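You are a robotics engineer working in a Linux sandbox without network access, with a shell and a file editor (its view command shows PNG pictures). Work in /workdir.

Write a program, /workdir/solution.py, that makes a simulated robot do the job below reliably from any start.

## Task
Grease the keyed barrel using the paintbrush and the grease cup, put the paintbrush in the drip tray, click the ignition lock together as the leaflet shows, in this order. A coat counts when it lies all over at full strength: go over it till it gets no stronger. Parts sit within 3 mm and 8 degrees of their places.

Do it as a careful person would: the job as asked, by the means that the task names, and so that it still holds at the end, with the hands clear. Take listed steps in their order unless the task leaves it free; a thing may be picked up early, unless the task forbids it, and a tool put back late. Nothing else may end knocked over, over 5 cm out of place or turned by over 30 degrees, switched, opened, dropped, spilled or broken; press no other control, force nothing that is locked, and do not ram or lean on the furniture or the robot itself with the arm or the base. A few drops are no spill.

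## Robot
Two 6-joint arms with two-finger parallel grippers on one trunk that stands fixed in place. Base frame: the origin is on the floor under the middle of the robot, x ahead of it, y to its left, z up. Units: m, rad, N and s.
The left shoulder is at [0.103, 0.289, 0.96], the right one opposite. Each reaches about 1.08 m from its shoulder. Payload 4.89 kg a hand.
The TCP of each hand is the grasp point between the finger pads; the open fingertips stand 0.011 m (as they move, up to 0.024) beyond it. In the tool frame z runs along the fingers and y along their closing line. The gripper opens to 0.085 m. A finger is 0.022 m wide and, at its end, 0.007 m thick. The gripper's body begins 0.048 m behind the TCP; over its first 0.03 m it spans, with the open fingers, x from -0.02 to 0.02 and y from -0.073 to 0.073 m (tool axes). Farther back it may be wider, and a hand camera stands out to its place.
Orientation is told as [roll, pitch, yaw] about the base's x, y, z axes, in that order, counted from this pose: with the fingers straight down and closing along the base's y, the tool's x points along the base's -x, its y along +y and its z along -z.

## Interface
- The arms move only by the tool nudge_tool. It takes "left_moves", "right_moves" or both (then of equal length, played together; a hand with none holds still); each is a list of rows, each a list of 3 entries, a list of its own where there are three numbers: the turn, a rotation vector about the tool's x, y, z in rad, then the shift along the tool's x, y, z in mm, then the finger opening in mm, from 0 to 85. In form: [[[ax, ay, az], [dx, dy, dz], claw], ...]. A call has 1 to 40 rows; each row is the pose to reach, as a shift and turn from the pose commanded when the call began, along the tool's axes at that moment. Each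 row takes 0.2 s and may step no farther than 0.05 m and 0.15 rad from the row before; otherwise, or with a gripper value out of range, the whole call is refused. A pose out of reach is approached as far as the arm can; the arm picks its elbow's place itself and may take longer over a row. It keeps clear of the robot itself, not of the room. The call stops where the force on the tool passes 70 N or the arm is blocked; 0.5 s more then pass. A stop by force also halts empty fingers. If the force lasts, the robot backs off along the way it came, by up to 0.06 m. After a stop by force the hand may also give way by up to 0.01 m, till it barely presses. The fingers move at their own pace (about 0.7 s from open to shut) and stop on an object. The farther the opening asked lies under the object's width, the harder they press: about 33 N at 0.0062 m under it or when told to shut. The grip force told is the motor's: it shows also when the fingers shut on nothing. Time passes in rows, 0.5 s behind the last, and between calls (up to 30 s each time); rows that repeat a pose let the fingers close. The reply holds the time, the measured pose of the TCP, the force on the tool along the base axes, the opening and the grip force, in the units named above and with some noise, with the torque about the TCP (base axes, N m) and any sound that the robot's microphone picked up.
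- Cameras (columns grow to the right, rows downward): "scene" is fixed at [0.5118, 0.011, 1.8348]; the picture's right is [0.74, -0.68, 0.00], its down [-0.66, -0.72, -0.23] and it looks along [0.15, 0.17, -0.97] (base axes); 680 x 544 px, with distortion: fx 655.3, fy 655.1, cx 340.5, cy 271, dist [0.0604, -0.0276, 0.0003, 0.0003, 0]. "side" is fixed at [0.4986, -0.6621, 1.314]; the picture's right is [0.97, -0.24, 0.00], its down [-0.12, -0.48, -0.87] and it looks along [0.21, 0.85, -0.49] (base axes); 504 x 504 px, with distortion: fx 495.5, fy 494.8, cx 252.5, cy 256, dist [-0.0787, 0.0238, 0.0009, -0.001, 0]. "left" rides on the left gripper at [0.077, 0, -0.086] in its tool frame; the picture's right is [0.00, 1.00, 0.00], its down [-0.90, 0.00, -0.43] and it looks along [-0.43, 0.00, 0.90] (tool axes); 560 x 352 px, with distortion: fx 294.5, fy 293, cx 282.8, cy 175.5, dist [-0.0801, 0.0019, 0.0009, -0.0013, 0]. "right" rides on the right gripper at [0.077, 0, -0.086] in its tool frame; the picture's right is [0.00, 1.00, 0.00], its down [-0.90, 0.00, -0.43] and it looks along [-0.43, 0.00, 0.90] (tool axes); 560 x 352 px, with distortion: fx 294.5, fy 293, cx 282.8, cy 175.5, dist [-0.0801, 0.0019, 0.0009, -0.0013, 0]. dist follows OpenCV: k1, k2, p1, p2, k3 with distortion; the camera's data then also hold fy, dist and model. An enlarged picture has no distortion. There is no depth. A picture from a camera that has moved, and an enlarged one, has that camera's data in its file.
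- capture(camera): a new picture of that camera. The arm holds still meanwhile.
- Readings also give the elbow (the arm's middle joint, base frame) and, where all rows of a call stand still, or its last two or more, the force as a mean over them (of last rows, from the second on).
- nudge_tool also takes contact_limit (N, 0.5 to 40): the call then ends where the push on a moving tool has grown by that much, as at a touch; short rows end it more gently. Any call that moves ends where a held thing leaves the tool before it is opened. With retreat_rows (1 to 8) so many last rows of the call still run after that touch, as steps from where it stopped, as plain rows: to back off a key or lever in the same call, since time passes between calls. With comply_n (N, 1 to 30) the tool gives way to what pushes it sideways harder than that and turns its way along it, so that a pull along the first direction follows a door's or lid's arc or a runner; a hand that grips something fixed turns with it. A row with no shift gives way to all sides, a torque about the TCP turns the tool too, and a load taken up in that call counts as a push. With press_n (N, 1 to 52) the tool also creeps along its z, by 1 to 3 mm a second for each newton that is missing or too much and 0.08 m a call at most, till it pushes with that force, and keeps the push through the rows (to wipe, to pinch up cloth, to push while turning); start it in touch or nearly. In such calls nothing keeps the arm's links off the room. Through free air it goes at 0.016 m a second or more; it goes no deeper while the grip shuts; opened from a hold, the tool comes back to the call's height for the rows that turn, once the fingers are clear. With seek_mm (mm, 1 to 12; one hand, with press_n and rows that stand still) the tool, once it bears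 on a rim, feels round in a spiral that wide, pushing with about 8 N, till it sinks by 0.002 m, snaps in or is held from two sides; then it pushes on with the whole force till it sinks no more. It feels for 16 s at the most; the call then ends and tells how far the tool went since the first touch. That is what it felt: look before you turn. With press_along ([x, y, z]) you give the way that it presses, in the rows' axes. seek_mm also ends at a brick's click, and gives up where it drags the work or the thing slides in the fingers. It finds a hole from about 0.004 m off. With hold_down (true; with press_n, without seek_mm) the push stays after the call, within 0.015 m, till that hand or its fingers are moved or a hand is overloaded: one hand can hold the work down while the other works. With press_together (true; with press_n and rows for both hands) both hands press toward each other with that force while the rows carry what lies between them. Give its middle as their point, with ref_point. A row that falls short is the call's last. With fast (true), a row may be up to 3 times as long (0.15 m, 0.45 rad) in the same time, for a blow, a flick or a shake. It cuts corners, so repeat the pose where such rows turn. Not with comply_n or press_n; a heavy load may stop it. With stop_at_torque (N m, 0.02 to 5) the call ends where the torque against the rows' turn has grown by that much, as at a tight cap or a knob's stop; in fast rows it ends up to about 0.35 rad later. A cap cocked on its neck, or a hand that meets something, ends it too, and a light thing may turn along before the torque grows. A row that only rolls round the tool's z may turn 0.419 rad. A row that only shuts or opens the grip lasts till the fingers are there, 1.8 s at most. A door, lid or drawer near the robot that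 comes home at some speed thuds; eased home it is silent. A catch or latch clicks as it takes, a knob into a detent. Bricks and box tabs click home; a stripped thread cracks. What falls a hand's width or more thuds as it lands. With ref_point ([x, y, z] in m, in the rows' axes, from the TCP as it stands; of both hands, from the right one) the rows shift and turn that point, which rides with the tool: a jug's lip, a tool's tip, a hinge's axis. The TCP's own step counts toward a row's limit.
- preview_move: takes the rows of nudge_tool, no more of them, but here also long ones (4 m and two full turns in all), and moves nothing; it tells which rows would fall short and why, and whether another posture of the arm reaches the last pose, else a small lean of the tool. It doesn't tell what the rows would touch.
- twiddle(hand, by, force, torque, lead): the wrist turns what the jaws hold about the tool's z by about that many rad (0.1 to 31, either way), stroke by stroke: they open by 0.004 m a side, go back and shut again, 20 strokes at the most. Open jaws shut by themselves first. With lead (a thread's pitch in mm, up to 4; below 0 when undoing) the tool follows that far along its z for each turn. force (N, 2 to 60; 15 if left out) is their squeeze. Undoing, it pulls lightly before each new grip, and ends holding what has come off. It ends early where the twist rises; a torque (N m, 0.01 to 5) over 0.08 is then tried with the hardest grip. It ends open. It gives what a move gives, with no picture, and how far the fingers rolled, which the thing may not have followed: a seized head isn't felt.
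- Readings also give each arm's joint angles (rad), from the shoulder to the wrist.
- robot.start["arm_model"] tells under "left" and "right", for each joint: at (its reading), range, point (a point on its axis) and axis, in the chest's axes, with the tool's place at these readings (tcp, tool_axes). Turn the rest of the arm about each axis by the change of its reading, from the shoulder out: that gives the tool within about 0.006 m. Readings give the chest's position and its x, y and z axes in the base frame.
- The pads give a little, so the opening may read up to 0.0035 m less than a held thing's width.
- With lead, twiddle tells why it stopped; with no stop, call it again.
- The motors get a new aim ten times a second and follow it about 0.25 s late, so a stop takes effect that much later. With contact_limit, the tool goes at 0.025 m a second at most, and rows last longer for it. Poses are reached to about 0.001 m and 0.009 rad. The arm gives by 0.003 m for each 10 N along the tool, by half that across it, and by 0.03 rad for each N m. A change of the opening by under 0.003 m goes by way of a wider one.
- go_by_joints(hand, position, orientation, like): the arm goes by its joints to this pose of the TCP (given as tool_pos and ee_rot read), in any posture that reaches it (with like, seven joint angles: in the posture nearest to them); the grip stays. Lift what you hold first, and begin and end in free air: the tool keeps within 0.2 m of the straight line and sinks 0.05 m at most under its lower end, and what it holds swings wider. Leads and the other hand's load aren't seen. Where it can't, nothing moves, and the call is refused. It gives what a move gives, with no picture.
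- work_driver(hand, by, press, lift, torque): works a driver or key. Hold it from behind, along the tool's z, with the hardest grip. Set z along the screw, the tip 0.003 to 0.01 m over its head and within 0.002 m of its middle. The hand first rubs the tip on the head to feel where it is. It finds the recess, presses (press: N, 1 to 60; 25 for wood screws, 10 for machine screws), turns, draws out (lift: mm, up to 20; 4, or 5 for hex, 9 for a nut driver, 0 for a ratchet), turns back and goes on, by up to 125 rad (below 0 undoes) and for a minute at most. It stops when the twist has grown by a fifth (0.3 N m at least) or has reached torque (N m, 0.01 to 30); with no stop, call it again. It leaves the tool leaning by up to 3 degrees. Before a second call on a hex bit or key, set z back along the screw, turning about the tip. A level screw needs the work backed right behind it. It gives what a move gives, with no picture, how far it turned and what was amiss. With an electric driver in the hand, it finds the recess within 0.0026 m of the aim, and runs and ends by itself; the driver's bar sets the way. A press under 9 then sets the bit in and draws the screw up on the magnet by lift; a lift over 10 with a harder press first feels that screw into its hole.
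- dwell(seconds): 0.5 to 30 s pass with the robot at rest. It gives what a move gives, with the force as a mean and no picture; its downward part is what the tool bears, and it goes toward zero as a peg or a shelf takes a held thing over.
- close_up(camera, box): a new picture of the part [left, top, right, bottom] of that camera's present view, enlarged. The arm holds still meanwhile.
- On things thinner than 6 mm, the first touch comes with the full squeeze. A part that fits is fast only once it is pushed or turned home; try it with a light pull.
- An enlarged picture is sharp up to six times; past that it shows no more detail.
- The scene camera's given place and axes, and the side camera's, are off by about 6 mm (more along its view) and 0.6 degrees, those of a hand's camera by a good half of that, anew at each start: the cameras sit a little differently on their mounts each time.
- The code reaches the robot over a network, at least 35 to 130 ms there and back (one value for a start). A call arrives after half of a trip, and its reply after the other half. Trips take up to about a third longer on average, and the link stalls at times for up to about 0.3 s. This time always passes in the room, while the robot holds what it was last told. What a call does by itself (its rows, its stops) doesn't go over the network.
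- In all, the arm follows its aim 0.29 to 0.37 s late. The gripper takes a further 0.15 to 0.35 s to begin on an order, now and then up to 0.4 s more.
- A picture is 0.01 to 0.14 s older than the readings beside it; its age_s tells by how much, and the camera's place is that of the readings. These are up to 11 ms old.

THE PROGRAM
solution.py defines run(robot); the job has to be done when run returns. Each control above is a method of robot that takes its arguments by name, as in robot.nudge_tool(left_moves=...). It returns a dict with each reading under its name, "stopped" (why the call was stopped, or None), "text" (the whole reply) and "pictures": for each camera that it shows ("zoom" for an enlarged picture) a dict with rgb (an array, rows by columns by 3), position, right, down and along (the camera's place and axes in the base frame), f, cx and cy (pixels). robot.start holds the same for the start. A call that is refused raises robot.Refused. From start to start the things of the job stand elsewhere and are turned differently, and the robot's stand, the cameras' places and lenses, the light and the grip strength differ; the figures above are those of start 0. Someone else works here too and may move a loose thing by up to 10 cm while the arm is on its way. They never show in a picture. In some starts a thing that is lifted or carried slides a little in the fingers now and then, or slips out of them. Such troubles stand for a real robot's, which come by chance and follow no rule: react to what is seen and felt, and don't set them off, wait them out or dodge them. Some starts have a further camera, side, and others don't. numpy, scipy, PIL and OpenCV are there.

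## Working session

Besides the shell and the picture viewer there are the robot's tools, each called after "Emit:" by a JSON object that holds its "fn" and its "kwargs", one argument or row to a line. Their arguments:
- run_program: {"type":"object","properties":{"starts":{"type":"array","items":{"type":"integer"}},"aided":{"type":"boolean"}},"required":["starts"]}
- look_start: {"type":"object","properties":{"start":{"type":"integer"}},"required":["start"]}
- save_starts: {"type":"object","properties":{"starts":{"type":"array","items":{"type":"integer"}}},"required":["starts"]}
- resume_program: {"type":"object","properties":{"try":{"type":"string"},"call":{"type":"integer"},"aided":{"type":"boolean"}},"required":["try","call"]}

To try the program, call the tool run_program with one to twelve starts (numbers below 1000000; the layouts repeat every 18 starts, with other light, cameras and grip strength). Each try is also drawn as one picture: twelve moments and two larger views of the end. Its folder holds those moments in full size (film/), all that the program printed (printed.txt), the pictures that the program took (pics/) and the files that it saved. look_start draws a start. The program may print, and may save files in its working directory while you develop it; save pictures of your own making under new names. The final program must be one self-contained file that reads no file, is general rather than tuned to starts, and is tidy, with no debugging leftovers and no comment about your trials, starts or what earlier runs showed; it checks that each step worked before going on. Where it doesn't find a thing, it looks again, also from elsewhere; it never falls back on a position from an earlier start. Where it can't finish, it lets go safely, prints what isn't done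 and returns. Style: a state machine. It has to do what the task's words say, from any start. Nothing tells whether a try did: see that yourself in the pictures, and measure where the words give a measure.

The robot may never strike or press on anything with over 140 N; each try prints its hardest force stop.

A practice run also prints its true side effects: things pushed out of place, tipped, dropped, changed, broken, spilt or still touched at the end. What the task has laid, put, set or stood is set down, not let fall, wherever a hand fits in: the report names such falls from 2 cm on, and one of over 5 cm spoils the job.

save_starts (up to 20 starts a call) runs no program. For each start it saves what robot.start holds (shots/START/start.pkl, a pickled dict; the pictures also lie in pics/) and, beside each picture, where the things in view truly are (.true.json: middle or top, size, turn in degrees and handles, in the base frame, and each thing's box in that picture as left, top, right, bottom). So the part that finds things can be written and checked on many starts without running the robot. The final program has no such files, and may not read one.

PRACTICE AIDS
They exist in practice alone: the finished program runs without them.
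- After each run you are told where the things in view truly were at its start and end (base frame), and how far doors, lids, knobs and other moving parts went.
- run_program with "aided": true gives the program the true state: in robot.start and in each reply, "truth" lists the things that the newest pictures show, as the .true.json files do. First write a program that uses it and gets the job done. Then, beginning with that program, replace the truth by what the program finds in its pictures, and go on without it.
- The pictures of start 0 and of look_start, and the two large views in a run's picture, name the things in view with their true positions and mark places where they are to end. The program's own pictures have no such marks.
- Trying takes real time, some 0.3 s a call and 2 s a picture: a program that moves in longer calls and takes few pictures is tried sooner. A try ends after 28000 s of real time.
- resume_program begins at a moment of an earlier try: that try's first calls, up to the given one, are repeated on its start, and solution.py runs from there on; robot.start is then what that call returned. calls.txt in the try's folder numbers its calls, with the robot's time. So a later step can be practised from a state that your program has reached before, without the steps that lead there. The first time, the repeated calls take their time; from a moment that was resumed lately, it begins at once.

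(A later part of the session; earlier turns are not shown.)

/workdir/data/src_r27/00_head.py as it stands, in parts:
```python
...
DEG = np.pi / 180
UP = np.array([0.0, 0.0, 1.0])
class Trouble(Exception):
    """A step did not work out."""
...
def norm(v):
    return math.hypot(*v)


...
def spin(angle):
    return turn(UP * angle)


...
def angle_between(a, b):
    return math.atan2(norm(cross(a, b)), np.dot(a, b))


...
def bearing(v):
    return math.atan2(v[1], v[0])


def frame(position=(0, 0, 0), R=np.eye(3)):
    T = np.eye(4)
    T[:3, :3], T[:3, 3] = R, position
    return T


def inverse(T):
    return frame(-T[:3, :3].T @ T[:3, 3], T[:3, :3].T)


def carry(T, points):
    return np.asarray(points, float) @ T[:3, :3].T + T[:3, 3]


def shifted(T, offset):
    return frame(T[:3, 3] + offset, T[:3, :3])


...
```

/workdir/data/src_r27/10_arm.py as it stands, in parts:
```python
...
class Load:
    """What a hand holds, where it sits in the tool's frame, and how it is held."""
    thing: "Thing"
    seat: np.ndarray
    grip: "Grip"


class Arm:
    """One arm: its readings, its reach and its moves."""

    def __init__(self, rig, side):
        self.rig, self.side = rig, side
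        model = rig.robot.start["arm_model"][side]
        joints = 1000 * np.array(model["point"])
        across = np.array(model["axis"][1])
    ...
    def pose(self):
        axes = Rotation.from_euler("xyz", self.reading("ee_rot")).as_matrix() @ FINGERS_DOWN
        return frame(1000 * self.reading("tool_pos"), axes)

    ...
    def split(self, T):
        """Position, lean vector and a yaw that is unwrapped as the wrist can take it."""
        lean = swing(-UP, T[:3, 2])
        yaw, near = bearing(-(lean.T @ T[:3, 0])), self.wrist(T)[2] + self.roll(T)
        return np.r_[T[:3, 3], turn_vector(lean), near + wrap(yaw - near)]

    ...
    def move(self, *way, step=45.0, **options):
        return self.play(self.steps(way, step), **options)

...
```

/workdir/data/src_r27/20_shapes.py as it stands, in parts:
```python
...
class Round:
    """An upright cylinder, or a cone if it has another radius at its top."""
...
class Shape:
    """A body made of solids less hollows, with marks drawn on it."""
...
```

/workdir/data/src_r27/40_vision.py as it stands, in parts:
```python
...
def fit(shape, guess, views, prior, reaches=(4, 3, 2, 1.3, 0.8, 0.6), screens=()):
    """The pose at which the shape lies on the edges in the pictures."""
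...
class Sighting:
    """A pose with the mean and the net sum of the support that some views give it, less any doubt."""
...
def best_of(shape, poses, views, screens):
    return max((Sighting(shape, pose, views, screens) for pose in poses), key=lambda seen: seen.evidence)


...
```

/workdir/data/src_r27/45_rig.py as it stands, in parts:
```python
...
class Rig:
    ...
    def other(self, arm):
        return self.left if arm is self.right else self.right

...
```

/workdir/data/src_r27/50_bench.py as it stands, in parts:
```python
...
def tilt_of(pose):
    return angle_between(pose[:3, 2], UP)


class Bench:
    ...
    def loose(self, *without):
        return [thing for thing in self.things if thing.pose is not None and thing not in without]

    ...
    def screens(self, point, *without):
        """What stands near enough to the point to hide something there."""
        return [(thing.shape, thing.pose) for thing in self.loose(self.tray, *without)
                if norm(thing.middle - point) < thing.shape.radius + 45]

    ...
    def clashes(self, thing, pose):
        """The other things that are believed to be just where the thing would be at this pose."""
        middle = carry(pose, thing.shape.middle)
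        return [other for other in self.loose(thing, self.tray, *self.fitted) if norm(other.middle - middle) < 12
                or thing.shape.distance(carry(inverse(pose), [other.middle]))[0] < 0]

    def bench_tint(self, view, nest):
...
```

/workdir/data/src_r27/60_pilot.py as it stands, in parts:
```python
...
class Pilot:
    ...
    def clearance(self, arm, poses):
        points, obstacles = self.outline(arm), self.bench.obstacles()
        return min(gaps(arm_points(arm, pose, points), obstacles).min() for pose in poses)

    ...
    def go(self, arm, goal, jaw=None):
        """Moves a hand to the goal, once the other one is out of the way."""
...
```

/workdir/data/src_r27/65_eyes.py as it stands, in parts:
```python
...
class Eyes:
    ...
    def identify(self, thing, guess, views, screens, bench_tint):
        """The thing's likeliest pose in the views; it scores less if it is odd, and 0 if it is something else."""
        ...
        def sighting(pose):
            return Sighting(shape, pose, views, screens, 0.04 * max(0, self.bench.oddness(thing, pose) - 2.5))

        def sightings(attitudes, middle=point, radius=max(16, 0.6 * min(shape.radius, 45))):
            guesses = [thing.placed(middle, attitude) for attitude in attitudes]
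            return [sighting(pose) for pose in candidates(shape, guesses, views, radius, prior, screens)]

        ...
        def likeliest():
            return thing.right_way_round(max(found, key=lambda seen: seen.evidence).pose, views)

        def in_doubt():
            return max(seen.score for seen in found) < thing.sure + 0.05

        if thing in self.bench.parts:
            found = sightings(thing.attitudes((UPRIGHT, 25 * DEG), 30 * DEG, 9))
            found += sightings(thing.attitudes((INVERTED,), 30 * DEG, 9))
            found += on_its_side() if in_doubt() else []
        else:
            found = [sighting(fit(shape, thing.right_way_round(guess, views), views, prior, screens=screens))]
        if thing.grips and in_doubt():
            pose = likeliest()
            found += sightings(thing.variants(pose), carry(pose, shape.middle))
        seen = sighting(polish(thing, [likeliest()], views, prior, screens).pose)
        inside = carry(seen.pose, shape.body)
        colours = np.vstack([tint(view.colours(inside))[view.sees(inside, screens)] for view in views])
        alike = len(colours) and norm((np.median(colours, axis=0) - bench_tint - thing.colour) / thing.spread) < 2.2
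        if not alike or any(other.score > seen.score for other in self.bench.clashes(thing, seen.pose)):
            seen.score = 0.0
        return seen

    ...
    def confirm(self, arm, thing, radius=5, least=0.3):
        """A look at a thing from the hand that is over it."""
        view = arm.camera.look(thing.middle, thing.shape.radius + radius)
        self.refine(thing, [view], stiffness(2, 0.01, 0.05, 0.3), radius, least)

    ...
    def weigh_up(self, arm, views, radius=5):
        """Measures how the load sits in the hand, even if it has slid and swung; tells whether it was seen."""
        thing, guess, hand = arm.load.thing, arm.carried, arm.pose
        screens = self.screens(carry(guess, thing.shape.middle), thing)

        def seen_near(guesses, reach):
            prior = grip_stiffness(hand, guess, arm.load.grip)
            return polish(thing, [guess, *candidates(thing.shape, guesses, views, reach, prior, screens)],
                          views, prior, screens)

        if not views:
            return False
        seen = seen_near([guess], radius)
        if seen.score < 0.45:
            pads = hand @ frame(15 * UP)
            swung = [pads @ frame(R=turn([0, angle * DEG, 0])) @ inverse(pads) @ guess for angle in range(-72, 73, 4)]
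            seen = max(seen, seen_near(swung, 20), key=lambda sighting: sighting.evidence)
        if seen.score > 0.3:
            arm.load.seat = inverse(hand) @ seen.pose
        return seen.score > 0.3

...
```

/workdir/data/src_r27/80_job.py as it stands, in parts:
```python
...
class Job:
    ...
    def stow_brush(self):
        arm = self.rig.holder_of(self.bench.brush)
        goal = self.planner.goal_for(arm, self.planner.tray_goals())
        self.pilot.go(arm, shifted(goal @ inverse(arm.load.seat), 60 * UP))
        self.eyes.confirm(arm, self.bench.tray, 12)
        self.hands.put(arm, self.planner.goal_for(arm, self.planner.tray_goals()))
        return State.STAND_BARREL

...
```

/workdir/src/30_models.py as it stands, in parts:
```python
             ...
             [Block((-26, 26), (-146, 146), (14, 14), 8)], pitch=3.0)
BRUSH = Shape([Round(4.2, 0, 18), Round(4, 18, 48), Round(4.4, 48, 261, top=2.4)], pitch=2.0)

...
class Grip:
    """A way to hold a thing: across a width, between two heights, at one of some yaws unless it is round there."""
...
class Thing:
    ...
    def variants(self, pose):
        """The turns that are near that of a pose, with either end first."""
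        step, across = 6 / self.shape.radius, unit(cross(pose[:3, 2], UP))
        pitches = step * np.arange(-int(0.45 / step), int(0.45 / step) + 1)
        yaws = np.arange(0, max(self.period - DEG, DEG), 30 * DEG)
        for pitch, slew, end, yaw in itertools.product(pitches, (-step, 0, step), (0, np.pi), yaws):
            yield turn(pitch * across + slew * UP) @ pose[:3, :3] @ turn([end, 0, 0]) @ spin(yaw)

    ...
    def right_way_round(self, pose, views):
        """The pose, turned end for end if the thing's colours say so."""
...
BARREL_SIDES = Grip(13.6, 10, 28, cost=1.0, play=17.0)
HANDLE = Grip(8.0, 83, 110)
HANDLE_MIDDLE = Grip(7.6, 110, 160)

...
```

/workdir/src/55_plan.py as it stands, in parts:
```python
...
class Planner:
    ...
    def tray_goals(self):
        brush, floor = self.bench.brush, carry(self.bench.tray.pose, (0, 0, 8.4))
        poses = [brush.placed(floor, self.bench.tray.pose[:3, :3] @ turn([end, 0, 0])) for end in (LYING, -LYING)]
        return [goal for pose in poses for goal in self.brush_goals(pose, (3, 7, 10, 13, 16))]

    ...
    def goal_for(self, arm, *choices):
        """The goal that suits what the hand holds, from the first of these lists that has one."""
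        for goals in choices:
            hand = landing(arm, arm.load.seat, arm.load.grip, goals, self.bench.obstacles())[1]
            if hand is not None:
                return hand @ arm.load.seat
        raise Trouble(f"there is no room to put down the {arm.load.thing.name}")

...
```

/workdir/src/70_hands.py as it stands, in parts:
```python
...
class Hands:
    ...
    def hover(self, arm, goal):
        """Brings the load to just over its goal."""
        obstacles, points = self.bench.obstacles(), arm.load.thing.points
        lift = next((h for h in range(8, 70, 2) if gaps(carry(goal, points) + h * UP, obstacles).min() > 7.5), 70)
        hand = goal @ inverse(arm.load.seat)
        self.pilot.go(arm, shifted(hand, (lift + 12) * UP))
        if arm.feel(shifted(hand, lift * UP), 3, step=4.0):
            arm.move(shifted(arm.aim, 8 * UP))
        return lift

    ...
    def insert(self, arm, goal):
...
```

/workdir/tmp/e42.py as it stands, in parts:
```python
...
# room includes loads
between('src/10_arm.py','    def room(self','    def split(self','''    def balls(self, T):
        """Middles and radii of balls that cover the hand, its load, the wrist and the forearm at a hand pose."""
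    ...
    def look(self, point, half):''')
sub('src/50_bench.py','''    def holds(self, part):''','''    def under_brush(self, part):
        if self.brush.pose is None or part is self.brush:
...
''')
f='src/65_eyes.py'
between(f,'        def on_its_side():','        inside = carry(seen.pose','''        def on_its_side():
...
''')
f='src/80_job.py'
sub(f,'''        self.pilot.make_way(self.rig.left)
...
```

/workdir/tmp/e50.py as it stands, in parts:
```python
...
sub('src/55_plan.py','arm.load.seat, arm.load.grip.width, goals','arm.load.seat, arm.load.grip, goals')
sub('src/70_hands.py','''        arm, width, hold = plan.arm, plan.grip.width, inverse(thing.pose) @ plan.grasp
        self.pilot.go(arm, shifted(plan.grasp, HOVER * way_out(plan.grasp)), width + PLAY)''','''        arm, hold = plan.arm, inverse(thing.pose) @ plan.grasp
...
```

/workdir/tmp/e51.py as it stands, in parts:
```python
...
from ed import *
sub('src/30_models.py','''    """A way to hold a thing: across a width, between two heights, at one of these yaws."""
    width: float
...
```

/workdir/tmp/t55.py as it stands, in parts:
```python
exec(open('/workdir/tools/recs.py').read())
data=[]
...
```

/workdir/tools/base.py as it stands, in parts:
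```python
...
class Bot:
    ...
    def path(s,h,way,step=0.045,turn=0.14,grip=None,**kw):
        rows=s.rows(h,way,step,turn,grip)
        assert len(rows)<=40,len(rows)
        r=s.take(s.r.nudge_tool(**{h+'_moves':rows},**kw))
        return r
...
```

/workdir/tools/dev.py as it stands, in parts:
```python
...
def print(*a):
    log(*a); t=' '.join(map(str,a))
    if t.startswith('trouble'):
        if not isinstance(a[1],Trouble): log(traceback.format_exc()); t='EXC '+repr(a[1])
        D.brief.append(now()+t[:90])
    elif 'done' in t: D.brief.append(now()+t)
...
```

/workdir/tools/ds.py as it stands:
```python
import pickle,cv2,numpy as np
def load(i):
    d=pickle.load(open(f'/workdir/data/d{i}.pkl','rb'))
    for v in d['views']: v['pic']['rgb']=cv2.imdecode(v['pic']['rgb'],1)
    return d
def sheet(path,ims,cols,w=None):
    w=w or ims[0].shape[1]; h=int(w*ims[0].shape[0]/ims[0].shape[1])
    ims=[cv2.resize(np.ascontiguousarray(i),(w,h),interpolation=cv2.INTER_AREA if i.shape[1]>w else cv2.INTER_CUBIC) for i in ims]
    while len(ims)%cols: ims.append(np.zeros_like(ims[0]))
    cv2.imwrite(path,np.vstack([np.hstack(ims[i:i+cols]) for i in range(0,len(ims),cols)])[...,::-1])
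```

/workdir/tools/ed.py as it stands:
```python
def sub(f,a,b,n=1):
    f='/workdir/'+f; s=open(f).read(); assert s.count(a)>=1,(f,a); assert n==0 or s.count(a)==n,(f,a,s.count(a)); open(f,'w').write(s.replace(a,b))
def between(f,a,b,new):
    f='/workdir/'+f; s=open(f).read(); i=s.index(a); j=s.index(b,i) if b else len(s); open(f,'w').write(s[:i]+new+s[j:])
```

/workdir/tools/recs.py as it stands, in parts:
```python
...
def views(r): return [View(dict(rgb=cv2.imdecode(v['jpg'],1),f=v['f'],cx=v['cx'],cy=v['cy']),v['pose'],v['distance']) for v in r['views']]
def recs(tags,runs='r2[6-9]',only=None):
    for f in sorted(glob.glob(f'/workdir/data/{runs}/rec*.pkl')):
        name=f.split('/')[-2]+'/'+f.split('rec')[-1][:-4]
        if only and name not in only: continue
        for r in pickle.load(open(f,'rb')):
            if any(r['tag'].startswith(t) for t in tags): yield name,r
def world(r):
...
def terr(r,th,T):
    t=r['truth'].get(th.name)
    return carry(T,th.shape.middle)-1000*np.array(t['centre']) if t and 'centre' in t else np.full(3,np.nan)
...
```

```bash
cd /workdir; export OMP_NUM_THREADS=1; cp -r src data/src_r28; cat > tmp/e60.py <<'E'
import sys; sys.path.insert(0,'/workdir/tools')
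from ed import *
sub('src/30_models.py','BRUSH = Shape([Round(4.2, 0, 18), Round(4, 18, 48), Round(4.4, 48, 261, top=2.4)], pitch=2.0)','BRUSH = Shape([Round(2.6, 0, 18, top=4.6), Round(3.9, 18, 48), Round(4.4, 48, 261, top=2.4)], pitch=2.0)')
sub('src/30_models.py','HANDLE = Grip(8.0, 83, 110)\nHANDLE_MIDDLE = Grip(7.6, 110, 160)','HANDLE = Grip(8.0, 83, 110, roll=0.008)\nHANDLE_MIDDLE = Grip(7.6, 110, 160, roll=0.008)')
sub('src/10_arm.py','''    grip: "Grip"

''','''    grip: "Grip"

    def __post_init__(self):
        self.first_axis = self.seat[:3, 2]

    @property
    def swung(self):
        return angle_between(self.first_axis, self.seat[:3, 2])

''')
sub('src/65_eyes.py','''            seen = max(seen, seen_near(swung, 20), key=lambda sighting: sighting.evidence)
''','''            other = seen_near(swung, 20)
            if other.score > max(0.38, seen.score + 0.08) and other.evidence > seen.evidence:
                seen = other
''')
sub('src/50_bench.py','''        middle = carry(pose, thing.shape.middle)
        return [other for other in self.loose(thing, self.tray, *self.fitted) if norm(other.middle - middle) < 12
''','''        middle = carry(pose, thing.shape.middle)
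        others = [] if thing is self.tray else self.loose(thing, self.tray, *self.fitted)
        return [other for other in others if norm(other.middle - middle) < 12
''')
sub('src/80_job.py','''        goal = self.planner.goal_for(arm, self.planner.tray_goals())
        self.pilot.go(arm, shifted(goal @ inverse(arm.load.seat), 60 * UP))
        self.eyes.confirm(arm, self.bench.tray, 12)
''','')
sub('src/70_hands.py','''        hand = goal @ inverse(arm.load.seat)
        arm.move(shifted(hand, lift * UP), step=10.0)
''','''        hand = goal @ inverse(arm.load.seat)
        if self.pilot.clearance(arm, [shifted(hand, lift * UP)]) < -1:
            raise Trouble(f"the {arm.load.thing.name} has shifted in the fingers too far")
        arm.move(shifted(hand, lift * UP), step=10.0)
''')
E
python3 tmp/e60.py
cat > tmp/t56.py <<'E'
exec(open('/workdir/tools/recs.py').read())
# re-identify recorded inspections
tags=sys.argv[1].split(','); only=sys.argv[2:] or None
for name,r in recs(tags,runs='r2[7-9]',only=only):
    b,E,th=world(r); vs=views(r); g=r['guess']; th.pose=None; t0=time.time()
    sc=b.screens(carry(g,th.shape.middle),th)
    bare=r['nest']; 
    bt=np.array([4.6,-0.16,-0.1])
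    _n=norm
    s=E.identify(th,g,vs,sc,bt); raw=Sighting(th.shape,s.pose,vs,sc).score
    t=r['truth'].get(th.name,{})
    print(name,r['n'],th.name[-5:],f"old {terr(r,th,r['pose'])} t{tilt_of(r['pose'])/DEG:.0f} y{bearing(r['pose'][:3,0])/DEG:.0f} s{Sighting(th.shape,r['pose'],vs,sc).score:.2f} | new {terr(r,th,s.pose)} t{tilt_of(s.pose)/DEG:.0f} y{bearing(s.pose[:3,0])/DEG:.0f} s{raw:.2f} | Tt{t.get('tilt')} Ty{t.get('yaw')} {time.time()-t0:.0f}s",flush=True)
E
(python3 tmp/t56.py ins_rush > tmp/o1.txt & python3 tmp/t56.py ins_base > tmp/o2.txt; wait); cat tmp/o1.txt tmp/o2.txt
```

```text
r27/0 38 brush old [0.1 0.6 0.7] t90 y-0 s0.80 | new [0.1 0.9 0.7] t90 y-0 s0.80 | Tt0 Ty90.0 0s
r27/1 37 brush old [ 0.8 -1.   0.5] t90 y-0 s0.78 | new [ 0.8 -1.1  0.4] t90 y-0 s0.78 | Tt0 Ty90.0 0s
r27/11 37 brush old [-0.1 -1.2 -0.3] t90 y0 s0.77 | new [-0.2 -1.6  0.3] t90 y-0 s0.77 | Tt0 Ty90.0 0s
r27/13 37 brush old [-0.2 -0.5  1. ] t90 y-0 s0.77 | new [-0.2 -0.5  1. ] t90 y-0 s0.77 | Tt0 Ty90.0 0s
r27/15 38 brush old [-0.1  0.   1.1] t90 y-0 s0.80 | new [-0.1  0.3  1.1] t90 y-0 s0.80 | Tt0 Ty90.0 0s
r27/16 37 brush old [ 0.1 -1.1  1.4] t90 y-0 s0.78 | new [ 0.1 -1.3  1.5] t90 y-0 s0.78 | Tt0 Ty90.0 0s
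r27/3 38 brush old [-0.1 -1.2  1.8] t89 y-0 s0.78 | new [ 0.1 -0.9  1.4] t90 y-0 s0.78 | Tt0 Ty90.0 0s
r27/5 37 brush old [ 0.4 -0.3 -0.2] t90 y-180 s0.77 | new [ 0.3 -0.2  0.4] t90 y-180 s0.77 | Tt0 Ty90.0 0s
r28/20 37 brush old [-0.2 -0.7  0.5] t90 y0 s0.76 | new [-0.4 -0.7  1.3] t90 y0 s0.76 | Tt0 Ty90.0 0s
r28/23 37 brush old [ 0.3 -0.5 -0.1] t90 y-0 s0.77 | new [ 0.2 -0.9  0.3] t90 y-0 s0.77 | Tt0 Ty90.0 0s
r28/24 37 brush old [ 0.2 -1.1  0.3] t90 y-0 s0.78 | new [ 0.2 -1.3  0.2] t90 y-0 s0.78 | Tt0 Ty90.0 0s
r28/24 751 brush old [ 0.8 -1.3 -0.8] t90 y171 s0.80 | new [ 0.8 -1.1 -0.7] t90 y171 s0.80 | Tt47 Ty-98.0 0s
r28/25 37 brush old [ 0.1 -1.2  0.8] t90 y-0 s0.77 | new [ 0.  -1.   1.1] t90 y-0 s0.77 | Tt0 Ty90.0 0s
r28/26 37 brush old [ 0.7 -1.1 -0.5] t90 y-0 s0.77 | new [ 0.7 -1.2 -0.2] t90 y-0 s0.77 | Tt0 Ty90.0 0s
r28/26 192 brush old [ 0.9 -0.1 -0.9] t90 y-7 s0.80 | new [ 1.   0.2 -0.7] t90 y-7 s0.80 | Tt47 Ty83.0 0s
r28/27 37 brush old [ 0.3 -1.2  0.8] t90 y-0 s0.78 | new [ 0.3 -1.5  0.9] t90 y-0 s0.78 | Tt0 Ty90.0 0s
r28/28 37 brush old [ 0.3 -1.1  0.7] t90 y-1 s0.78 | new [ 0.4 -1.2  0.5] t90 y-1 s0.78 | Tt0 Ty90.0 0s
r28/29 37 brush old [-0.4 -1.1  1.8] t90 y0 s0.77 | new [-0.3 -1.4  1.7] t90 y0 s0.77 | Tt0 Ty90.0 0s
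r28/29 251 brush old [-5.1 -2.4  9.7] t89 y-11 s0.68 | new [-4.2 -2.4  9.8] t89 y-12 s0.72 | Tt47 Ty79.0 0s
r28/29 273 brush old [-4.2 -1.8 10.4] t89 y-12 s0.70 | new [-4.  -0.6 10.1] t89 y-12 s0.71 | Tt47 Ty79.0 0s
r28/29 296 brush old [-4.2 -1.5 10.1] t89 y-12 s0.71 | new [-4.4 -1.8  9.7] t89 y-12 s0.71 | Tt47 Ty79.0 0s
r28/29 311 brush old [-1.9 -1.7  4. ] t91 y-10 s0.79 | new [-4.5 -2.1  9.6] t89 y-12 s0.72 | Tt47 Ty79.0 0s
r28/30 38 brush old [-0.3  0.3  0.4] t89 y0 s0.78 | new [-0.3  0.6  0.5] t89 y0 s0.78 | Tt0 Ty90.0 0s
r28/31 37 brush old [-0.2 -0.7  1.1] t90 y-0 s0.77 | new [-0.2 -0.6  0.9] t90 y-0 s0.77 | Tt0 Ty90.0 0s
r28/32 37 brush old [ 0.2 -0.5  0.2] t90 y-0 s0.78 | new [ 0.2 -0.6  0.4] t90 y-0 s0.78 | Tt0 Ty90.0 0s
r28/32 384 brush old [ 0.6 -1.1 -1.2] t91 y-180 s0.80 | new [ 0.4 -1.2 -0.9] t90 y-180 s0.80 | Tt47 Ty90.0 0s
r28/35 38 brush old [-0.6  0.3  0.3] t90 y-1 s0.80 | new [-0.6  0.7  0.3] t90 y-1 s0.80 | Tt0 Ty90.0 0s
r27/0 43  base old [ 0.3  0.4 -0.6] t0 y85 s0.72 | new [ 0.3  0.4 -0.6] t0 y85 s0.72 | Tt0 Ty-4.0 5s
r27/1 41  base old [ 0.4  0.4 -0.9] t0 y112 s0.75 | new [ 0.4  0.4 -0.9] t0 y112 s0.75 | Tt0 Ty22.0 4s
r27/11 41  base old [-0.5 -0.2  0.2] t0 y-145 s0.72 | new [-0.5 -0.2  0.1] t0 y-145 s0.72 | Tt0 Ty125.0 3s
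r27/13 41  base old [0.2 0.2 0.5] t0 y100 s0.74 | new [0.2 0.2 0.5] t0 y100 s0.74 | Tt0 Ty11.0 4s
r27/15 42  base old [ 0.5 -0.2 -0.1] t1 y-55 s0.70 | new [ 0.5 -0.2 -0.1] t1 y-55 s0.70 | Tt0 Ty-145.0 4s
r27/16 41  base old [-0.   0.6  0.9] t0 y98 s0.73 | new [-0.   0.6  0.9] t0 y98 s0.73 | Tt0 Ty8.0 4s
r27/3 43  base old [0.7 0.2 0.3] t0 y-77 s0.70 | new [0.7 0.2 0.2] t1 y-77 s0.70 | Tt0 Ty-167.0 4s
r27/3 279  base old [0.1 0.  0.1] t0 y-117 s0.72 | new [0.1 0.  0. ] t0 y-117 s0.72 | Tt0 Ty153.0 4s
r27/3 300  base old [-0.1  0.4  0.1] t0 y-117 s0.70 | new [-0.1  0.4  0.1] t0 y-117 s0.70 | Tt0 Ty153.0 4s
r27/5 41  base old [ 0.2  0.  -0.2] t0 y148 s0.71 | new [ 0.1 -0.  -0.2] t0 y148 s0.71 | Tt0 Ty58.0 4s
r28/20 41  base old [ 0.4 -0.3 -0.1] t0 y139 s0.71 | new [ 0.4 -0.3 -0.2] t0 y139 s0.71 | Tt0 Ty49.0 4s
r28/23 41  base old [ 0.3  0.  -0.3] t0 y148 s0.70 | new [ 0.3  0.  -0.3] t0 y148 s0.70 | Tt0 Ty58.0 4s
r28/24 42  base old [ 0.2  0.4 -0.1] t0 y1 s0.69 | new [ 0.2  0.4 -0.1] t0 y1 s0.69 | Tt0 Ty-88.0 4s
r28/25 41  base old [14.8  1.4 -0.2] t0 y174 s0.63 | new [14.7  1.4 -0.2] t0 y174 s0.63 | Tt0 Ty-77.0 4s
r28/25 262  base old [ 0.4 -0.2  0.5] t0 y176 s0.73 | new [ 0.4 -0.2  0.5] t0 y176 s0.73 | Tt0 Ty86.0 4s
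r28/26 41  base old [-0.6  0.9  0.2] t2 y159 s0.66 | new [-0.6  0.9  0.2] t2 y159 s0.66 | Tt2 Ty68.0 4s
r28/27 41  base old [0.7 0.6 1.1] t0 y92 s0.71 | new [0.7 0.6 1.1] t0 y92 s0.71 | Tt0 Ty2.0 4s
r28/28 42  base old [ 0.3 -0.3 -0.9] t1 y-125 s0.69 | new [ 0.3 -0.3 -0.9] t1 y-125 s0.69 | Tt0 Ty145.0 4s
r28/29 41  base old [-0.3 -0.3  0.1] t0 y-145 s0.74 | new [-0.3 -0.3  0.1] t0 y-145 s0.74 | Tt0 Ty125.0 4s
r28/30 42  base old [-0.   0.2  0.4] t0 y-150 s0.73 | new [-0.   0.2  0.3] t0 y-150 s0.73 | Tt0 Ty119.0 4s
r28/31 41  base old [0.2 0.1 0.3] t0 y100 s0.73 | new [0.2 0.1 0.3] t0 y100 s0.73 | Tt0 Ty11.0 4s
r28/32 41  base old [0.1 0.7 1. ] t0 y175 s0.73 | new [0.1 0.7 1. ] t0 y175 s0.73 | Tt0 Ty85.0 4s
r28/35 42  base old [-0.5  0.5 -1.2] t0 y-130 s0.71 | new [-0.5  0.5 -1.2] t0 y-130 s0.71 | Tt0 Ty139.0 4s
```

```bash
cd /workdir; export OMP_NUM_THREADS=1; cat > tmp/e61.py <<'E'
import sys; sys.path.insert(0,'/workdir/tools')
from ed import *
sub('src/65_eyes.py','''            found = [sighting(fit(shape, thing.right_way_round(guess, views), views, prior, screens=screens))]
        if thing.grips and in_doubt():
            pose = likeliest()
            found += sightings(thing.variants(pose), carry(pose, shape.middle))
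''','''            found = [fitted(thing.right_way_round(guess, views))]
            found += sightings([found[0].pose[:3, :3]], carry(found[0].pose, shape.middle), 8) if thing.grips else []
        if thing.grips and in_doubt():
            pose = likeliest()
            found += sightings(thing.variants(pose), carry(pose, shape.middle))
        if thing.grips and thing.period:
            pose = likeliest()
            turned = [pose @ frame(R=spin(yaw)) for yaw in np.arange(20 * DEG, thing.period - 15 * DEG, 8 * DEG)]
            found.append(fitted(best_of(shape, turned, views, screens).pose))
''')
sub('src/65_eyes.py','''        def sightings(attitudes, middle''','''        def fitted(pose):
            return sighting(fit(shape, pose, views, prior, screens=screens))

        def sightings(attitudes, middle''')
E
python3 tmp/e61.py
(python3 tmp/t56.py ins_rush > tmp/o1.txt; python3 tmp/t56.py ins_sing >> tmp/o1.txt & python3 tmp/t56.py ins_base r28/25 r28/26 r28/24 r27/3 > tmp/o2.txt;  python3 tmp/t56.py ins_rrel r28/24 r28/23 >> tmp/o2.txt; wait); cat tmp/o1.txt tmp/o2.txt | cut -c1-130
```

```text
r27/0 38 brush old [0.1 0.6 0.7] t90 y-0 s0.80 | new [0.1 0.9 0.7] t90 y-0 s0.80 | Tt0 Ty90.0 0s
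r27/1 37 brush old [ 0.8 -1.   0.5] t90 y-0 s0.78 | new [ 0.8 -0.9  0.4] t90 y-0 s0.78 | Tt0 Ty90.0 0s
r27/11 37 brush old [-0.1 -1.2 -0.3] t90 y0 s0.77 | new [-0.2 -1.6  0.3] t90 y-0 s0.77 | Tt0 Ty90.0 0s
r27/13 37 brush old [-0.2 -0.5  1. ] t90 y-0 s0.77 | new [-0.2 -0.5  1. ] t90 y-0 s0.77 | Tt0 Ty90.0 0s
r27/15 38 brush old [-0.1  0.   1.1] t90 y-0 s0.80 | new [-0.1  0.3  1.1] t90 y-0 s0.80 | Tt0 Ty90.0 0s
r27/16 37 brush old [ 0.1 -1.1  1.4] t90 y-0 s0.78 | new [ 0.1 -1.3  1.5] t90 y-0 s0.78 | Tt0 Ty90.0 0s
r27/3 38 brush old [-0.1 -1.2  1.8] t89 y-0 s0.78 | new [ 0.1 -0.9  1.4] t90 y-0 s0.78 | Tt0 Ty90.0 0s
r27/5 37 brush old [ 0.4 -0.3 -0.2] t90 y-180 s0.77 | new [ 0.3 -0.2  0.4] t90 y-180 s0.77 | Tt0 Ty90.0 0s
r28/20 37 brush old [-0.2 -0.7  0.5] t90 y0 s0.76 | new [-0.4 -0.7  1.3] t90 y0 s0.76 | Tt0 Ty90.0 0s
r28/23 37 brush old [ 0.3 -0.5 -0.1] t90 y-0 s0.77 | new [ 0.2 -0.5  0.6] t90 y-0 s0.77 | Tt0 Ty90.0 0s
r28/24 37 brush old [ 0.2 -1.1  0.3] t90 y-0 s0.78 | new [ 0.3 -1.  -0.3] t90 y-0 s0.78 | Tt0 Ty90.0 0s
r28/24 751 brush old [ 0.8 -1.3 -0.8] t90 y171 s0.80 | new [ 0.8 -1.1 -0.7] t90 y171 s0.80 | Tt47 Ty-98.0 0s
r28/25 37 brush old [ 0.1 -1.2  0.8] t90 y-0 s0.77 | new [ 0.  -1.   1.1] t90 y-0 s0.77 | Tt0 Ty90.0 0s
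r28/26 37 brush old [ 0.7 -1.1 -0.5] t90 y-0 s0.77 | new [ 0.9 -0.9 -1.1] t90 y-0 s0.77 | Tt0 Ty90.0 0s
r28/26 192 brush old [ 0.9 -0.1 -0.9] t90 y-7 s0.80 | new [ 1.1  0.3 -0.7] t90 y-7 s0.80 | Tt47 Ty83.0 0s
r28/27 37 brush old [ 0.3 -1.2  0.8] t90 y-0 s0.78 | new [ 0.5 -1.2  0.3] t90 y-0 s0.78 | Tt0 Ty90.0 0s
r28/28 37 brush old [ 0.3 -1.1  0.7] t90 y-1 s0.78 | new [ 0.4 -1.2  0.5] t90 y-1 s0.78 | Tt0 Ty90.0 0s
r28/29 37 brush old [-0.4 -1.1  1.8] t90 y0 s0.77 | new [-0.3 -1.4  1.7] t90 y0 s0.77 | Tt0 Ty90.0 0s
r28/29 251 brush old [-5.1 -2.4  9.7] t89 y-11 s0.68 | new [-1.  -1.3  3.1] t89 y-11 s0.79 | Tt47 Ty79.0 0s
r28/29 273 brush old [-4.2 -1.8 10.4] t89 y-12 s0.70 | new [-0.7 -0.9  1.9] t89 y-11 s0.78 | Tt47 Ty79.0 0s
r28/29 296 brush old [-4.2 -1.5 10.1] t89 y-12 s0.71 | new [-0.6 -0.6  1.6] t89 y-11 s0.79 | Tt47 Ty79.0 0s
r28/29 311 brush old [-1.9 -1.7  4. ] t91 y-10 s0.79 | new [-1.  -1.   2.3] t90 y-11 s0.79 | Tt47 Ty79.0 0s
r28/30 38 brush old [-0.3  0.3  0.4] t89 y0 s0.78 | new [ 0.1  0.2 -1.1] t89 y0 s0.79 | Tt0 Ty90.0 0s
r28/31 37 brush old [-0.2 -0.7  1.1] t90 y-0 s0.77 | new [-0.2 -0.6  0.9] t90 y-0 s0.77 | Tt0 Ty90.0 0s
r28/32 37 brush old [ 0.2 -0.5  0.2] t90 y-0 s0.78 | new [ 0.2 -0.6  0.3] t90 y-0 s0.78 | Tt0 Ty90.0 0s
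r28/32 384 brush old [ 0.6 -1.1 -1.2] t91 y-180 s0.80 | new [ 0.4 -1.2 -0.9] t90 y-180 s0.80 | Tt47 Ty90.0 0s
r28/35 38 brush old [-0.6  0.3  0.3] t90 y-1 s0.80 | new [-0.4  0.5 -0.6] t89 y-1 s0.80 | Tt0 Ty90.0 0s
r27/0 55 using old [-0.4  0.1 -0.1] t0 y62 s0.70 | new [-0.4  0.1 -0.2] t0 y62 s0.70 | Tt0 Ty152.0 3s
r27/1 54 using old [ 0.2  0.1 -0.7] t0 y111 s0.60 | new [ 0.2  0.1 -0.8] t0 y111 s0.60 | Tt0 Ty21.0 11s
r27/11 54 using old [ 0.2 -0.1  0. ] t0 y-9 s0.62 | new [ 0.2 -0.1  0. ] t0 y-9 s0.62 | Tt0 Ty81.0 12s
r27/11 993 using old [ 0.1 -0.3 -0.8] t0 y-12 s0.65 | new [ 0.1 -0.3 -0.8] t0 y-12 s0.65 | Tt0 Ty78.0 12s
r27/13 54 using old [-0.3 -0.  -0.7] t18 y44 s0.74 | new [-0.3 -0.  -0.7] t18 y44 s0.74 | Tt17 Ty132.0 4s
r27/15 54 using old [ 0.   0.2 -0.1] t0 y6 s0.62 | new [ 0.   0.3 -0.1] t0 y6 s0.62 | Tt0 Ty-84.0 4s
r27/15 298 using old [-0.5 -0.3  0.3] t0 y11 s0.63 | new [-0.5 -0.3  0.3] t0 y11 s0.63 | Tt0 Ty-79.0 11s
r27/16 54 using old [ 0.  -0.1  0.6] t0 y127 s0.65 | new [ 0.  -0.1  0.6] t0 y127 s0.66 | Tt0 Ty37.0 4s
r27/3 55 using old [-0.2  0.   0.5] t0 y142 s0.59 | new [-0.2  0.   0.5] t0 y142 s0.59 | Tt0 Ty52.0 4s
r27/5 53 using old [-0.5  0.2 -1. ] t0 y95 s0.61 | new [-0.5  0.2 -1. ] t0 y95 s0.61 | Tt0 Ty-175.0 3s
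r28/20 53 using old [ 0.1 -0.1 -0.1] t0 y89 s0.71 | new [ 0.2 -0.1 -0.2] t0 y89 s0.71 | Tt0 Ty179.0 10s
r28/23 53 using old [-0.4  0.3 -0.7] t0 y95 s0.59 | new [-0.4  0.3 -0.7] t0 y95 s0.59 | Tt0 Ty-175.0 3s
r28/24 55 using old [-0.6  0.3 -0.5] t0 y115 s0.71 | new [-0.6  0.3 -0.5] t0 y115 s0.71 | Tt0 Ty25.0 3s
r28/25 54 using old [ 0.  -0.2  0.2] t0 y162 s0.64 | new [ 0.  -0.2  0.2] t0 y162 s0.64 | Tt0 Ty-108.0 4s
r28/26 53 using old [ 0.2 -0.4 -0.5] t0 y85 s0.59 | new [ 0.2 -0.4 -0.5] t0 y85 s0.59 | Tt0 Ty175.0 4s
r28/27 54 using old [-0.1 -0.8  0.1] t0 y67 s0.62 | new [-0.1 -0.8  0.1] t0 y67 s0.62 | Tt0 Ty157.0 4s
r28/28 54 using old [-0.6  0.3 -0.2] t1 y103 s0.59 | new [-0.6  0.3 -0.2] t1 y103 s0.59 | Tt0 Ty13.0 3s
r28/29 54 using old [ 0.3 -0.1  0.1] t0 y-9 s0.63 | new [ 0.3 -0.1  0.1] t0 y-9 s0.63 | Tt0 Ty81.0 13s
r28/30 54 using old [-0.2 -0.1 -0.2] t0 y15 s0.62 | new [-0.2 -0.1 -0.2] t0 y15 s0.62 | Tt0 Ty105.0 3s
r28/30 295 using old [-0.2  0.7  0. ] t0 y19 s0.61 | new [-0.2  0.7 -0. ] t0 y19 s0.61 | Tt0 Ty108.0 3s
r28/31 54 using old [-0.5 -0.  -0.7] t17 y44 s0.73 | new [-0.5 -0.  -0.7] t17 y44 s0.73 | Tt17 Ty132.0 3s
r28/32 53 using old [ 0.3 -0.   0.8] t0 y12 s0.71 | new [ 0.3 -0.   0.8] t0 y12 s0.71 | Tt0 Ty-78.0 11s
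r28/32 477 using old [ 0.4 -0.   1. ] t0 y-8 s0.72 | new [ 0.4 -0.   1. ] t0 y-8 s0.72 | Tt0 Ty-98.0 12s
r28/35 54 using old [-0.1 -0.1 -1.5] t0 y-11 s0.60 | new [-0.1 -0.1 -1.5] t0 y-11 s0.60 | Tt0 Ty80.0 13s
r27/3 43  base old [0.7 0.2 0.3] t0 y-77 s0.70 | new [0.7 0.2 0.2] t1 y-77 s0.70 | Tt0 Ty-167.0 3s
r27/3 279  base old [0.1 0.  0.1] t0 y-117 s0.72 | new [0.1 0.  0. ] t0 y-117 s0.72 | Tt0 Ty153.0 3s
r27/3 300  base old [-0.1  0.4  0.1] t0 y-117 s0.70 | new [-0.1  0.4  0.1] t0 y-117 s0.70 | Tt0 Ty153.0 3s
r28/24 42  base old [ 0.2  0.4 -0.1] t0 y1 s0.69 | new [ 0.2  0.4 -0.1] t0 y1 s0.69 | Tt0 Ty-88.0 3s
r28/25 41  base old [14.8  1.4 -0.2] t0 y174 s0.63 | new [ 0.2  0.4 -0.2] t0 y13 s0.64 | Tt0 Ty-77.0 4s
r28/25 262  base old [ 0.4 -0.2  0.5] t0 y176 s0.73 | new [ 0.4 -0.2  0.5] t0 y176 s0.73 | Tt0 Ty86.0 3s
r28/26 41  base old [-0.6  0.9  0.2] t2 y159 s0.66 | new [-0.6  0.9  0.2] t2 y159 s0.66 | Tt2 Ty68.0 4s
r28/23 61 arrel old [-0.2  0.2  1.3] t96 y81 s0.54 | new [-0.2  0.2  1.4] t96 y81 s0.54 | Tt96 Ty-9.0 6s
r28/23 86 arrel old [-0.2  0.1  0.3] t93 y-56 s0.56 | new [-0.1  0.1  0.3] t93 y-56 s0.56 | Tt94 Ty-75.0 6s
r28/23 110 arrel old [-0.1  0.   0.9] t94 y-19 s0.53 | new [-0.1  0.   1. ] t94 y-19 s0.53 | Tt94 Ty-49.0 6s
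r28/23 132 arrel old [-0.3  0.1 -0.7] t0 y-7 s0.63 | new [-0.3  0.1 -0.6] t0 y-7 s0.63 | Tt0 Ty82.0 3s
r28/23 200 arrel old [ 0.1  0.1 -0.3] t92 y146 s0.54 | new [-0.4  0.1  1. ] t94 y-34 s0.54 | Tt94 Ty-88.0 5s
r28/23 224 arrel old [ 0.4  0.  -0.5] t0 y-2 s0.65 | new [ 0.4  0.  -0.5] t0 y-2 s0.65 | Tt0 Ty-93.0 2s
r28/23 283 arrel old [-0.   0.1  0.1] t0 y3 s0.67 | new [-0.1  0.1  0.2] t0 y3 s0.67 | Tt0 Ty-87.0 3s
r28/23 344 arrel old [0.2 0.3 0.2] t0 y100 s0.65 | new [0.2 0.3 0.1] t0 y100 s0.65 | Tt0 Ty-170.0 3s
r28/23 401 arrel old [ 0.  -0.3 -0. ] t0 y78 s0.60 | new [ 0.  -0.3 -0.1] t0 y78 s0.60 | Tt0 Ty-12.0 3s
r28/23 519 arrel old [-0.2  0.7  0.4] t96 y21 s0.44 | new [-0.2  0.7  0.4] t96 y21 s0.44 | Tt96 Ty72.0 10s
r28/23 523 arrel old [-192.8 -334.1    4. ] t94 y170 s0.26 | new [-192.8 -334.1    3.9] t93 y-10 s0.26 | Tt96 Ty72.0 8s
r28/23 527 arrel old [   2.9 -168.2   -7.8] t85 y-99 s0.37 | new [   3.1 -165.4   -8.3] t85 y-92 s0.38 | Tt96 Ty72.0 10s
r28/23 531 arrel old [-217.  -209.2   16.7] t37 y92 s0.30 | new [-217.2 -209.2   16.1] t37 y91 s0.30 | Tt96 Ty72.0 9s
r28/23 535 arrel old [0.3 0.5 0.7] t96 y25 s0.49 | new [0.3 0.6 0.8] t96 y27 s0.49 | Tt96 Ty72.0 9s
r28/23 746 arrel old [-0.3 -0.2  0.1] t82 y39 s0.58 | new [-0.3 -0.2  0.1] t82 y39 s0.58 | Tt82 Ty-56.0 5s
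r28/24 63 arrel old [0.3 0.3 0.2] t0 y132 s0.61 | new [0.4 0.3 0.1] t0 y132 s0.60 | Tt0 Ty-138.0 3s
r28/24 104 arrel old [-0.2 -0.3 -0.9] t0 y121 s0.63 | new [-0.2 -0.2 -0.9] t0 y121 s0.63 | Tt0 Ty-150.0 2s
r28/24 126 arrel old [ 0.2 -0.2  0.7] t93 y124 s0.53 | new [ 0.2 -0.2  0.7] t93 y124 s0.53 | Tt94 Ty-33.0 5s
r28/24 150 arrel old [ 0.4 -0.1 -0.5] t0 y103 s0.65 | new [ 0.3 -0.1 -0.5] t0 y103 s0.65 | Tt0 Ty-167.0 3s
r28/24 244 arrel old [-0.2  0.4  0.2] t92 y-55 s0.55 | new [-0.3  0.4  0.3] t92 y-55 s0.55 | Tt94 Ty92.0 5s
r28/24 270 arrel old [ 0.  -0.4 -1.1] t0 y83 s0.62 | new [ 0.  -0.5 -1.2] t0 y83 s0.62 | Tt0 Ty173.0 3s
r28/24 325 arrel old [ 0.3  0.6 -1.4] t93 y-100 s0.54 | new [ 0.3  0.6 -1.5] t93 y-100 s0.54 | Tt94 Ty180.0 6s
r28/24 349 arrel old [-0.7 -0.1  0.8] t94 y-89 s0.55 | new [-0.7 -0.2 -0.1] t93 y-89 s0.55 | Tt94 Ty151.0 6s
r28/24 375 arrel old [ 0.5  0.1 -1. ] t1 y140 s0.65 | new [ 0.5  0.1 -1. ] t1 y140 s0.65 | Tt0 Ty50.0 3s
r28/24 432 arrel old [-0.5 -0.2 -0.7] t0 y122 s0.62 | new [-0.5 -0.2 -0.7] t0 y122 s0.62 | Tt0 Ty-148.0 3s
r28/24 509 arrel old [-0.4  0.4 -0.6] t0 y117 s0.61 | new [-0.4  0.4 -0.5] t0 y-63 s0.61 | Tt0 Ty28.0 3s
r28/24 598 arrel old [-0.3 -0.2 -0.8] t0 y98 s0.64 | new [-0.3 -0.2 -0.9] t0 y98 s0.65 | Tt0 Ty9.0 3s
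r28/24 656 arrel old [ 0.6  0.4 -1.1] t1 y136 s0.64 | new [ 0.6  0.4 -1.2] t1 y136 s0.64 | Tt0 Ty47.0 3s
r28/24 739 arrel old [ 0.5 -0.1 -0.8] t0 y44 s0.63 | new [ 0.6 -0.1 -0.9] t0 y44 s0.63 | Tt0 Ty-45.0 3s
```

```bash
cd /workdir; grep -n "ring\|trouble" data/r28/log20.txt | head -20 | cut -c1-200; ls runs/028_start20 | head -50
```

```text
10: 138.4 #49     inspect detent ring [ 49.5 285.7   5.4] t28 y-114 s0.87 raw0.87 guess[ 44.3 282.   11.8] | err[ 0.5  0.6 -1.1] Tt29 Ty-159.0
101: 630.8 #257  trouble: the detent ring cannot be taken where it lies
108: 648.5 #265  trouble: the detent ring cannot be taken where it lies
115: 675.8 #273  trouble: the detent ring cannot be taken where it lies
122: 698.6 #281  trouble: the detent ring cannot be taken where it lies
129: 723.0 #289  trouble: the detent ring cannot be taken where it lies
136: 740.2 #297  trouble: the detent ring cannot be taken where it lies
143: 757.1 #305  trouble: the detent ring cannot be taken where it lies
150: 774.0 #313  trouble: the detent ring cannot be taken where it lies
157: 790.7 #321  trouble: the detent ring cannot be taken where it lies
164: 809.3 #329  trouble: the detent ring cannot be taken where it lies
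171: 832.0 #337  trouble: the detent ring cannot be taken where it lies
178: 856.8 #345  trouble: the detent ring cannot be taken where it lies
185: 879.8 #353  trouble: the detent ring cannot be taken where it lies
189: 900.0 #355  not done: fitting the detent ring; fitting the ignition housing; fitting the face cap; fitting the keyed barrel
calls.txt
film
film.png
log.txt
pics
printed.txt
rec.pkl
solution.py
v0025_over.jpg
v0029_ins_cup.jpg
v0033_ins_tray.jpg
v0037_ins_rush.jpg
v0041_ins_base.jpg
v0045_ins_otor.jpg
v0049_ins_ring.jpg
v0053_ins_sing.jpg
v0057_ins_cap.jpg
v0061_ins_rrel.jpg
v0063_ref_rrel.jpg
v0071_ref_rush.jpg
v0081_ref_cup.jpg
v0090_wei_rrel.jpg
v0090_wei_rush.jpg
v0102_wei_rrel.jpg
v0102_wei_rush.jpg
v0113_wei_rrel.jpg
v0114_coat-1.jpg
v0118_wei_rrel.jpg
v0119_coat1.jpg
v0123_ref_cup.jpg
v0132_wei_rrel.jpg
v0132_wei_rush.jpg
v0144_wei_rrel.jpg
v0144_wei_rush.jpg
v0156_wei_rrel.jpg
v0157_coat1.jpg
v0161_wei_rrel.jpg
v0162_coat-1.jpg
v0164_ref_tray.jpg
v0178_wei_rrel.jpg
v0189_ins_rrel.jpg
v0197_over.jpg
v0199_ref_base.jpg
v0210_wei_base.jpg
v0219_ref_base.jpg
v0227_over.jpg
v0229_ref_otor.jpg
v0240_ref_base.jpg
v0240_wei_otor.jpg
v0249_ref_otor.jpg
```

View /workdir/runs/028_start20/v0049_ins_ring.jpg

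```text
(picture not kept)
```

```bash
cd /workdir; ls runs/028_start20/*over*; sed -n 90,104p data/r28/log20.txt | cut -c1-200; cat tools/lib.py | head -40
```

```text
runs/028_start20/v0025_over.jpg
runs/028_start20/v0197_over.jpg
runs/028_start20/v0227_over.jpg
runs/028_start20/v0257_over.jpg
runs/028_start20/v0265_over.jpg
runs/028_start20/v0273_over.jpg
runs/028_start20/v0281_over.jpg
runs/028_start20/v0289_over.jpg
runs/028_start20/v0297_over.jpg
runs/028_start20/v0305_over.jpg
runs/028_start20/v0313_over.jpg
runs/028_start20/v0321_over.jpg
runs/028_start20/v0329_over.jpg
runs/028_start20/v0337_over.jpg
runs/028_start20/v0345_over.jpg
runs/028_start20/v0353_over.jpg
 601.0 #237     feel left free [ 0.6 -0.4 42.7] t0 y-23 F[-0.2 -0.2 -0.4] left [-0.7  0.5 -0.7]
 606.4 #240    weigh contact rotor [-0.7  0.4 44.1] t2 y-23 s0.62 v2 tool d[ 1.3  0.  -1.5][-0.2  1.8  0.4] | err[-0.6  0.1  1. ] Tt1 Ty-16.0
 606.4 #240    refine switch base [-0.1  0.9 10.2] t0 y0 s0.55 d[-0.3  0.3 -0. ][-0.1 -0.   0.6] | err[-0.6 -0.2  0.3] Tt0 Ty-90.0
 611.2 #243     lined up [ 0.6  1.2 38.1] t0 y-23 goal [-0.1  0.9 24. ] t0 y-23
 614.0 #244      ~ ['stopped in row 9 (left hand): the force on the tool changed by as much as was asked; the commanded pose now li']
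 614.0 #244     feel left touched [-0.4  0.4 24.8] t0 y-23 F[ 0.8 -0.3  0.9] left [ 0.5  0.4 -3.8]
 614.0 #244     let go left w=21.0
 618.2 #249    refine contact rotor [-0.4  0.4 24.3] t0 y-23 s0.67 d[-0.3 -0.5  0.3][ 0.1  0.2 -0. ] | err[-0.5  0.3  0.2] Tt0 Ty-16.0
 618.2 #249    618 s  SURVEY
 630.8 #257    scores [0.63, 0.56, 0.57, 0.74, 0.5, 0.36, 0.3]
 630.8 #257    631 s  FIT_PART
 630.8 #257  trouble: the detent ring cannot be taken where it lies
 630.8 #257    631 s  RECOVER
 647.1 #258     eased [-418.3  623.9  283.9] F[0.3 0.3 1.3]
 648.5 #259     eased [-416.1 -491.9  279.6] F[-0.3  1.   0.9]
import glob,sys,time
for _f in sorted(glob.glob('/workdir/src/*.py')): exec(compile(open(_f).read(),_f,'exec'))
from ds import *
np.set_printoptions(precision=2,suppress=True,linewidth=170)
def overlay(view,shape,pose,im=None,col=(255,0,0),scale=2,screens=()):
    if im is None: im=cv2.resize(view.rgb.astype(np.uint8),None,fx=scale,fy=scale,interpolation=cv2.INTER_CUBIC)
    p,a=view.edges(shape,pose,screens)
    for u in (view.project(p)+.5)*scale-.5: cv2.circle(im,(int(u[0]*8),int(u[1]*8)),8,col,-1,cv2.LINE_AA,3)
    return im
def told_mount(d,s):
    st=d['start']; R=Rotation.from_euler('xyz',st[s+'_ee_rot']).as_matrix()@FINGERS_DOWN
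    return inverse(frame(1000*np.array(st[s+'_tool_pos']),R))@camera_pose(st['pictures'][s])
def truth0(d): return {t['name']:t for t in d['start']['truth']}
def calib(d,s):
    vs=[v for v in d['views'] if v['cam']==s and v['tag']=='nest']; m0=told_mount(d,s)
    views=[View(v['pic'],v['tool']@m0,215) for v in vs]
    b=1000*np.array(vs[0]['truth']['paintbrush']['centre'])
    g=frame(b+[124,78,-25])
    m,n,q=calibrate(views,m0,g)
    for v in views: v.pose=v.pose@inverse(m0)@m
    return m,n,q,views,m0,b
def groups(shape):
    out=[]
    for kind,ps in (('S',shape.solids),('H',shape.hollows),('M',shape.marks)):
        for k,p in enumerate(ps):
            if isinstance(p,Round):
                for z in sorted({p.low,p.high}): out.append(('c',f'{kind}{k} r{p.radius_at(z):.1f} z{z} at{p.at}',p,z))
                if kind=='S': out.append(('f',f'{kind}{k} flank r{p.radius}',p,None))
            else:
                cs=np.unique(np.array(list(itertools.product(*p.limits.T)),float),axis=0)
                for a,b in itertools.combinations(cs,2):
                    if np.count_nonzero(a-b)==1:
                        ax=int(np.nonzero(a-b)[0][0]); out.append(('l',f'{kind}{k} '+' '.join(f"{'xyz'[j]}={a[j]}" for j in range(3) if j!=ax),a,ax))
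    return out
def dims(shape,items,reach=1.0):
    """items: (view,pose). regress the displacement of every edge"""
    P,A,O,W=[],[],[],[]
    for v,pose in items:
        p,a,o,w=v.match(shape,pose,reach); P.append(carry(inverse(pose),p)); A.append(a@pose[:3,:3]); O.append(o); W.append(w)
    P,A,O,W=map(np.concatenate,(P,A,O,W))
```

View /workdir/runs/028_start20/v0257_over.jpg

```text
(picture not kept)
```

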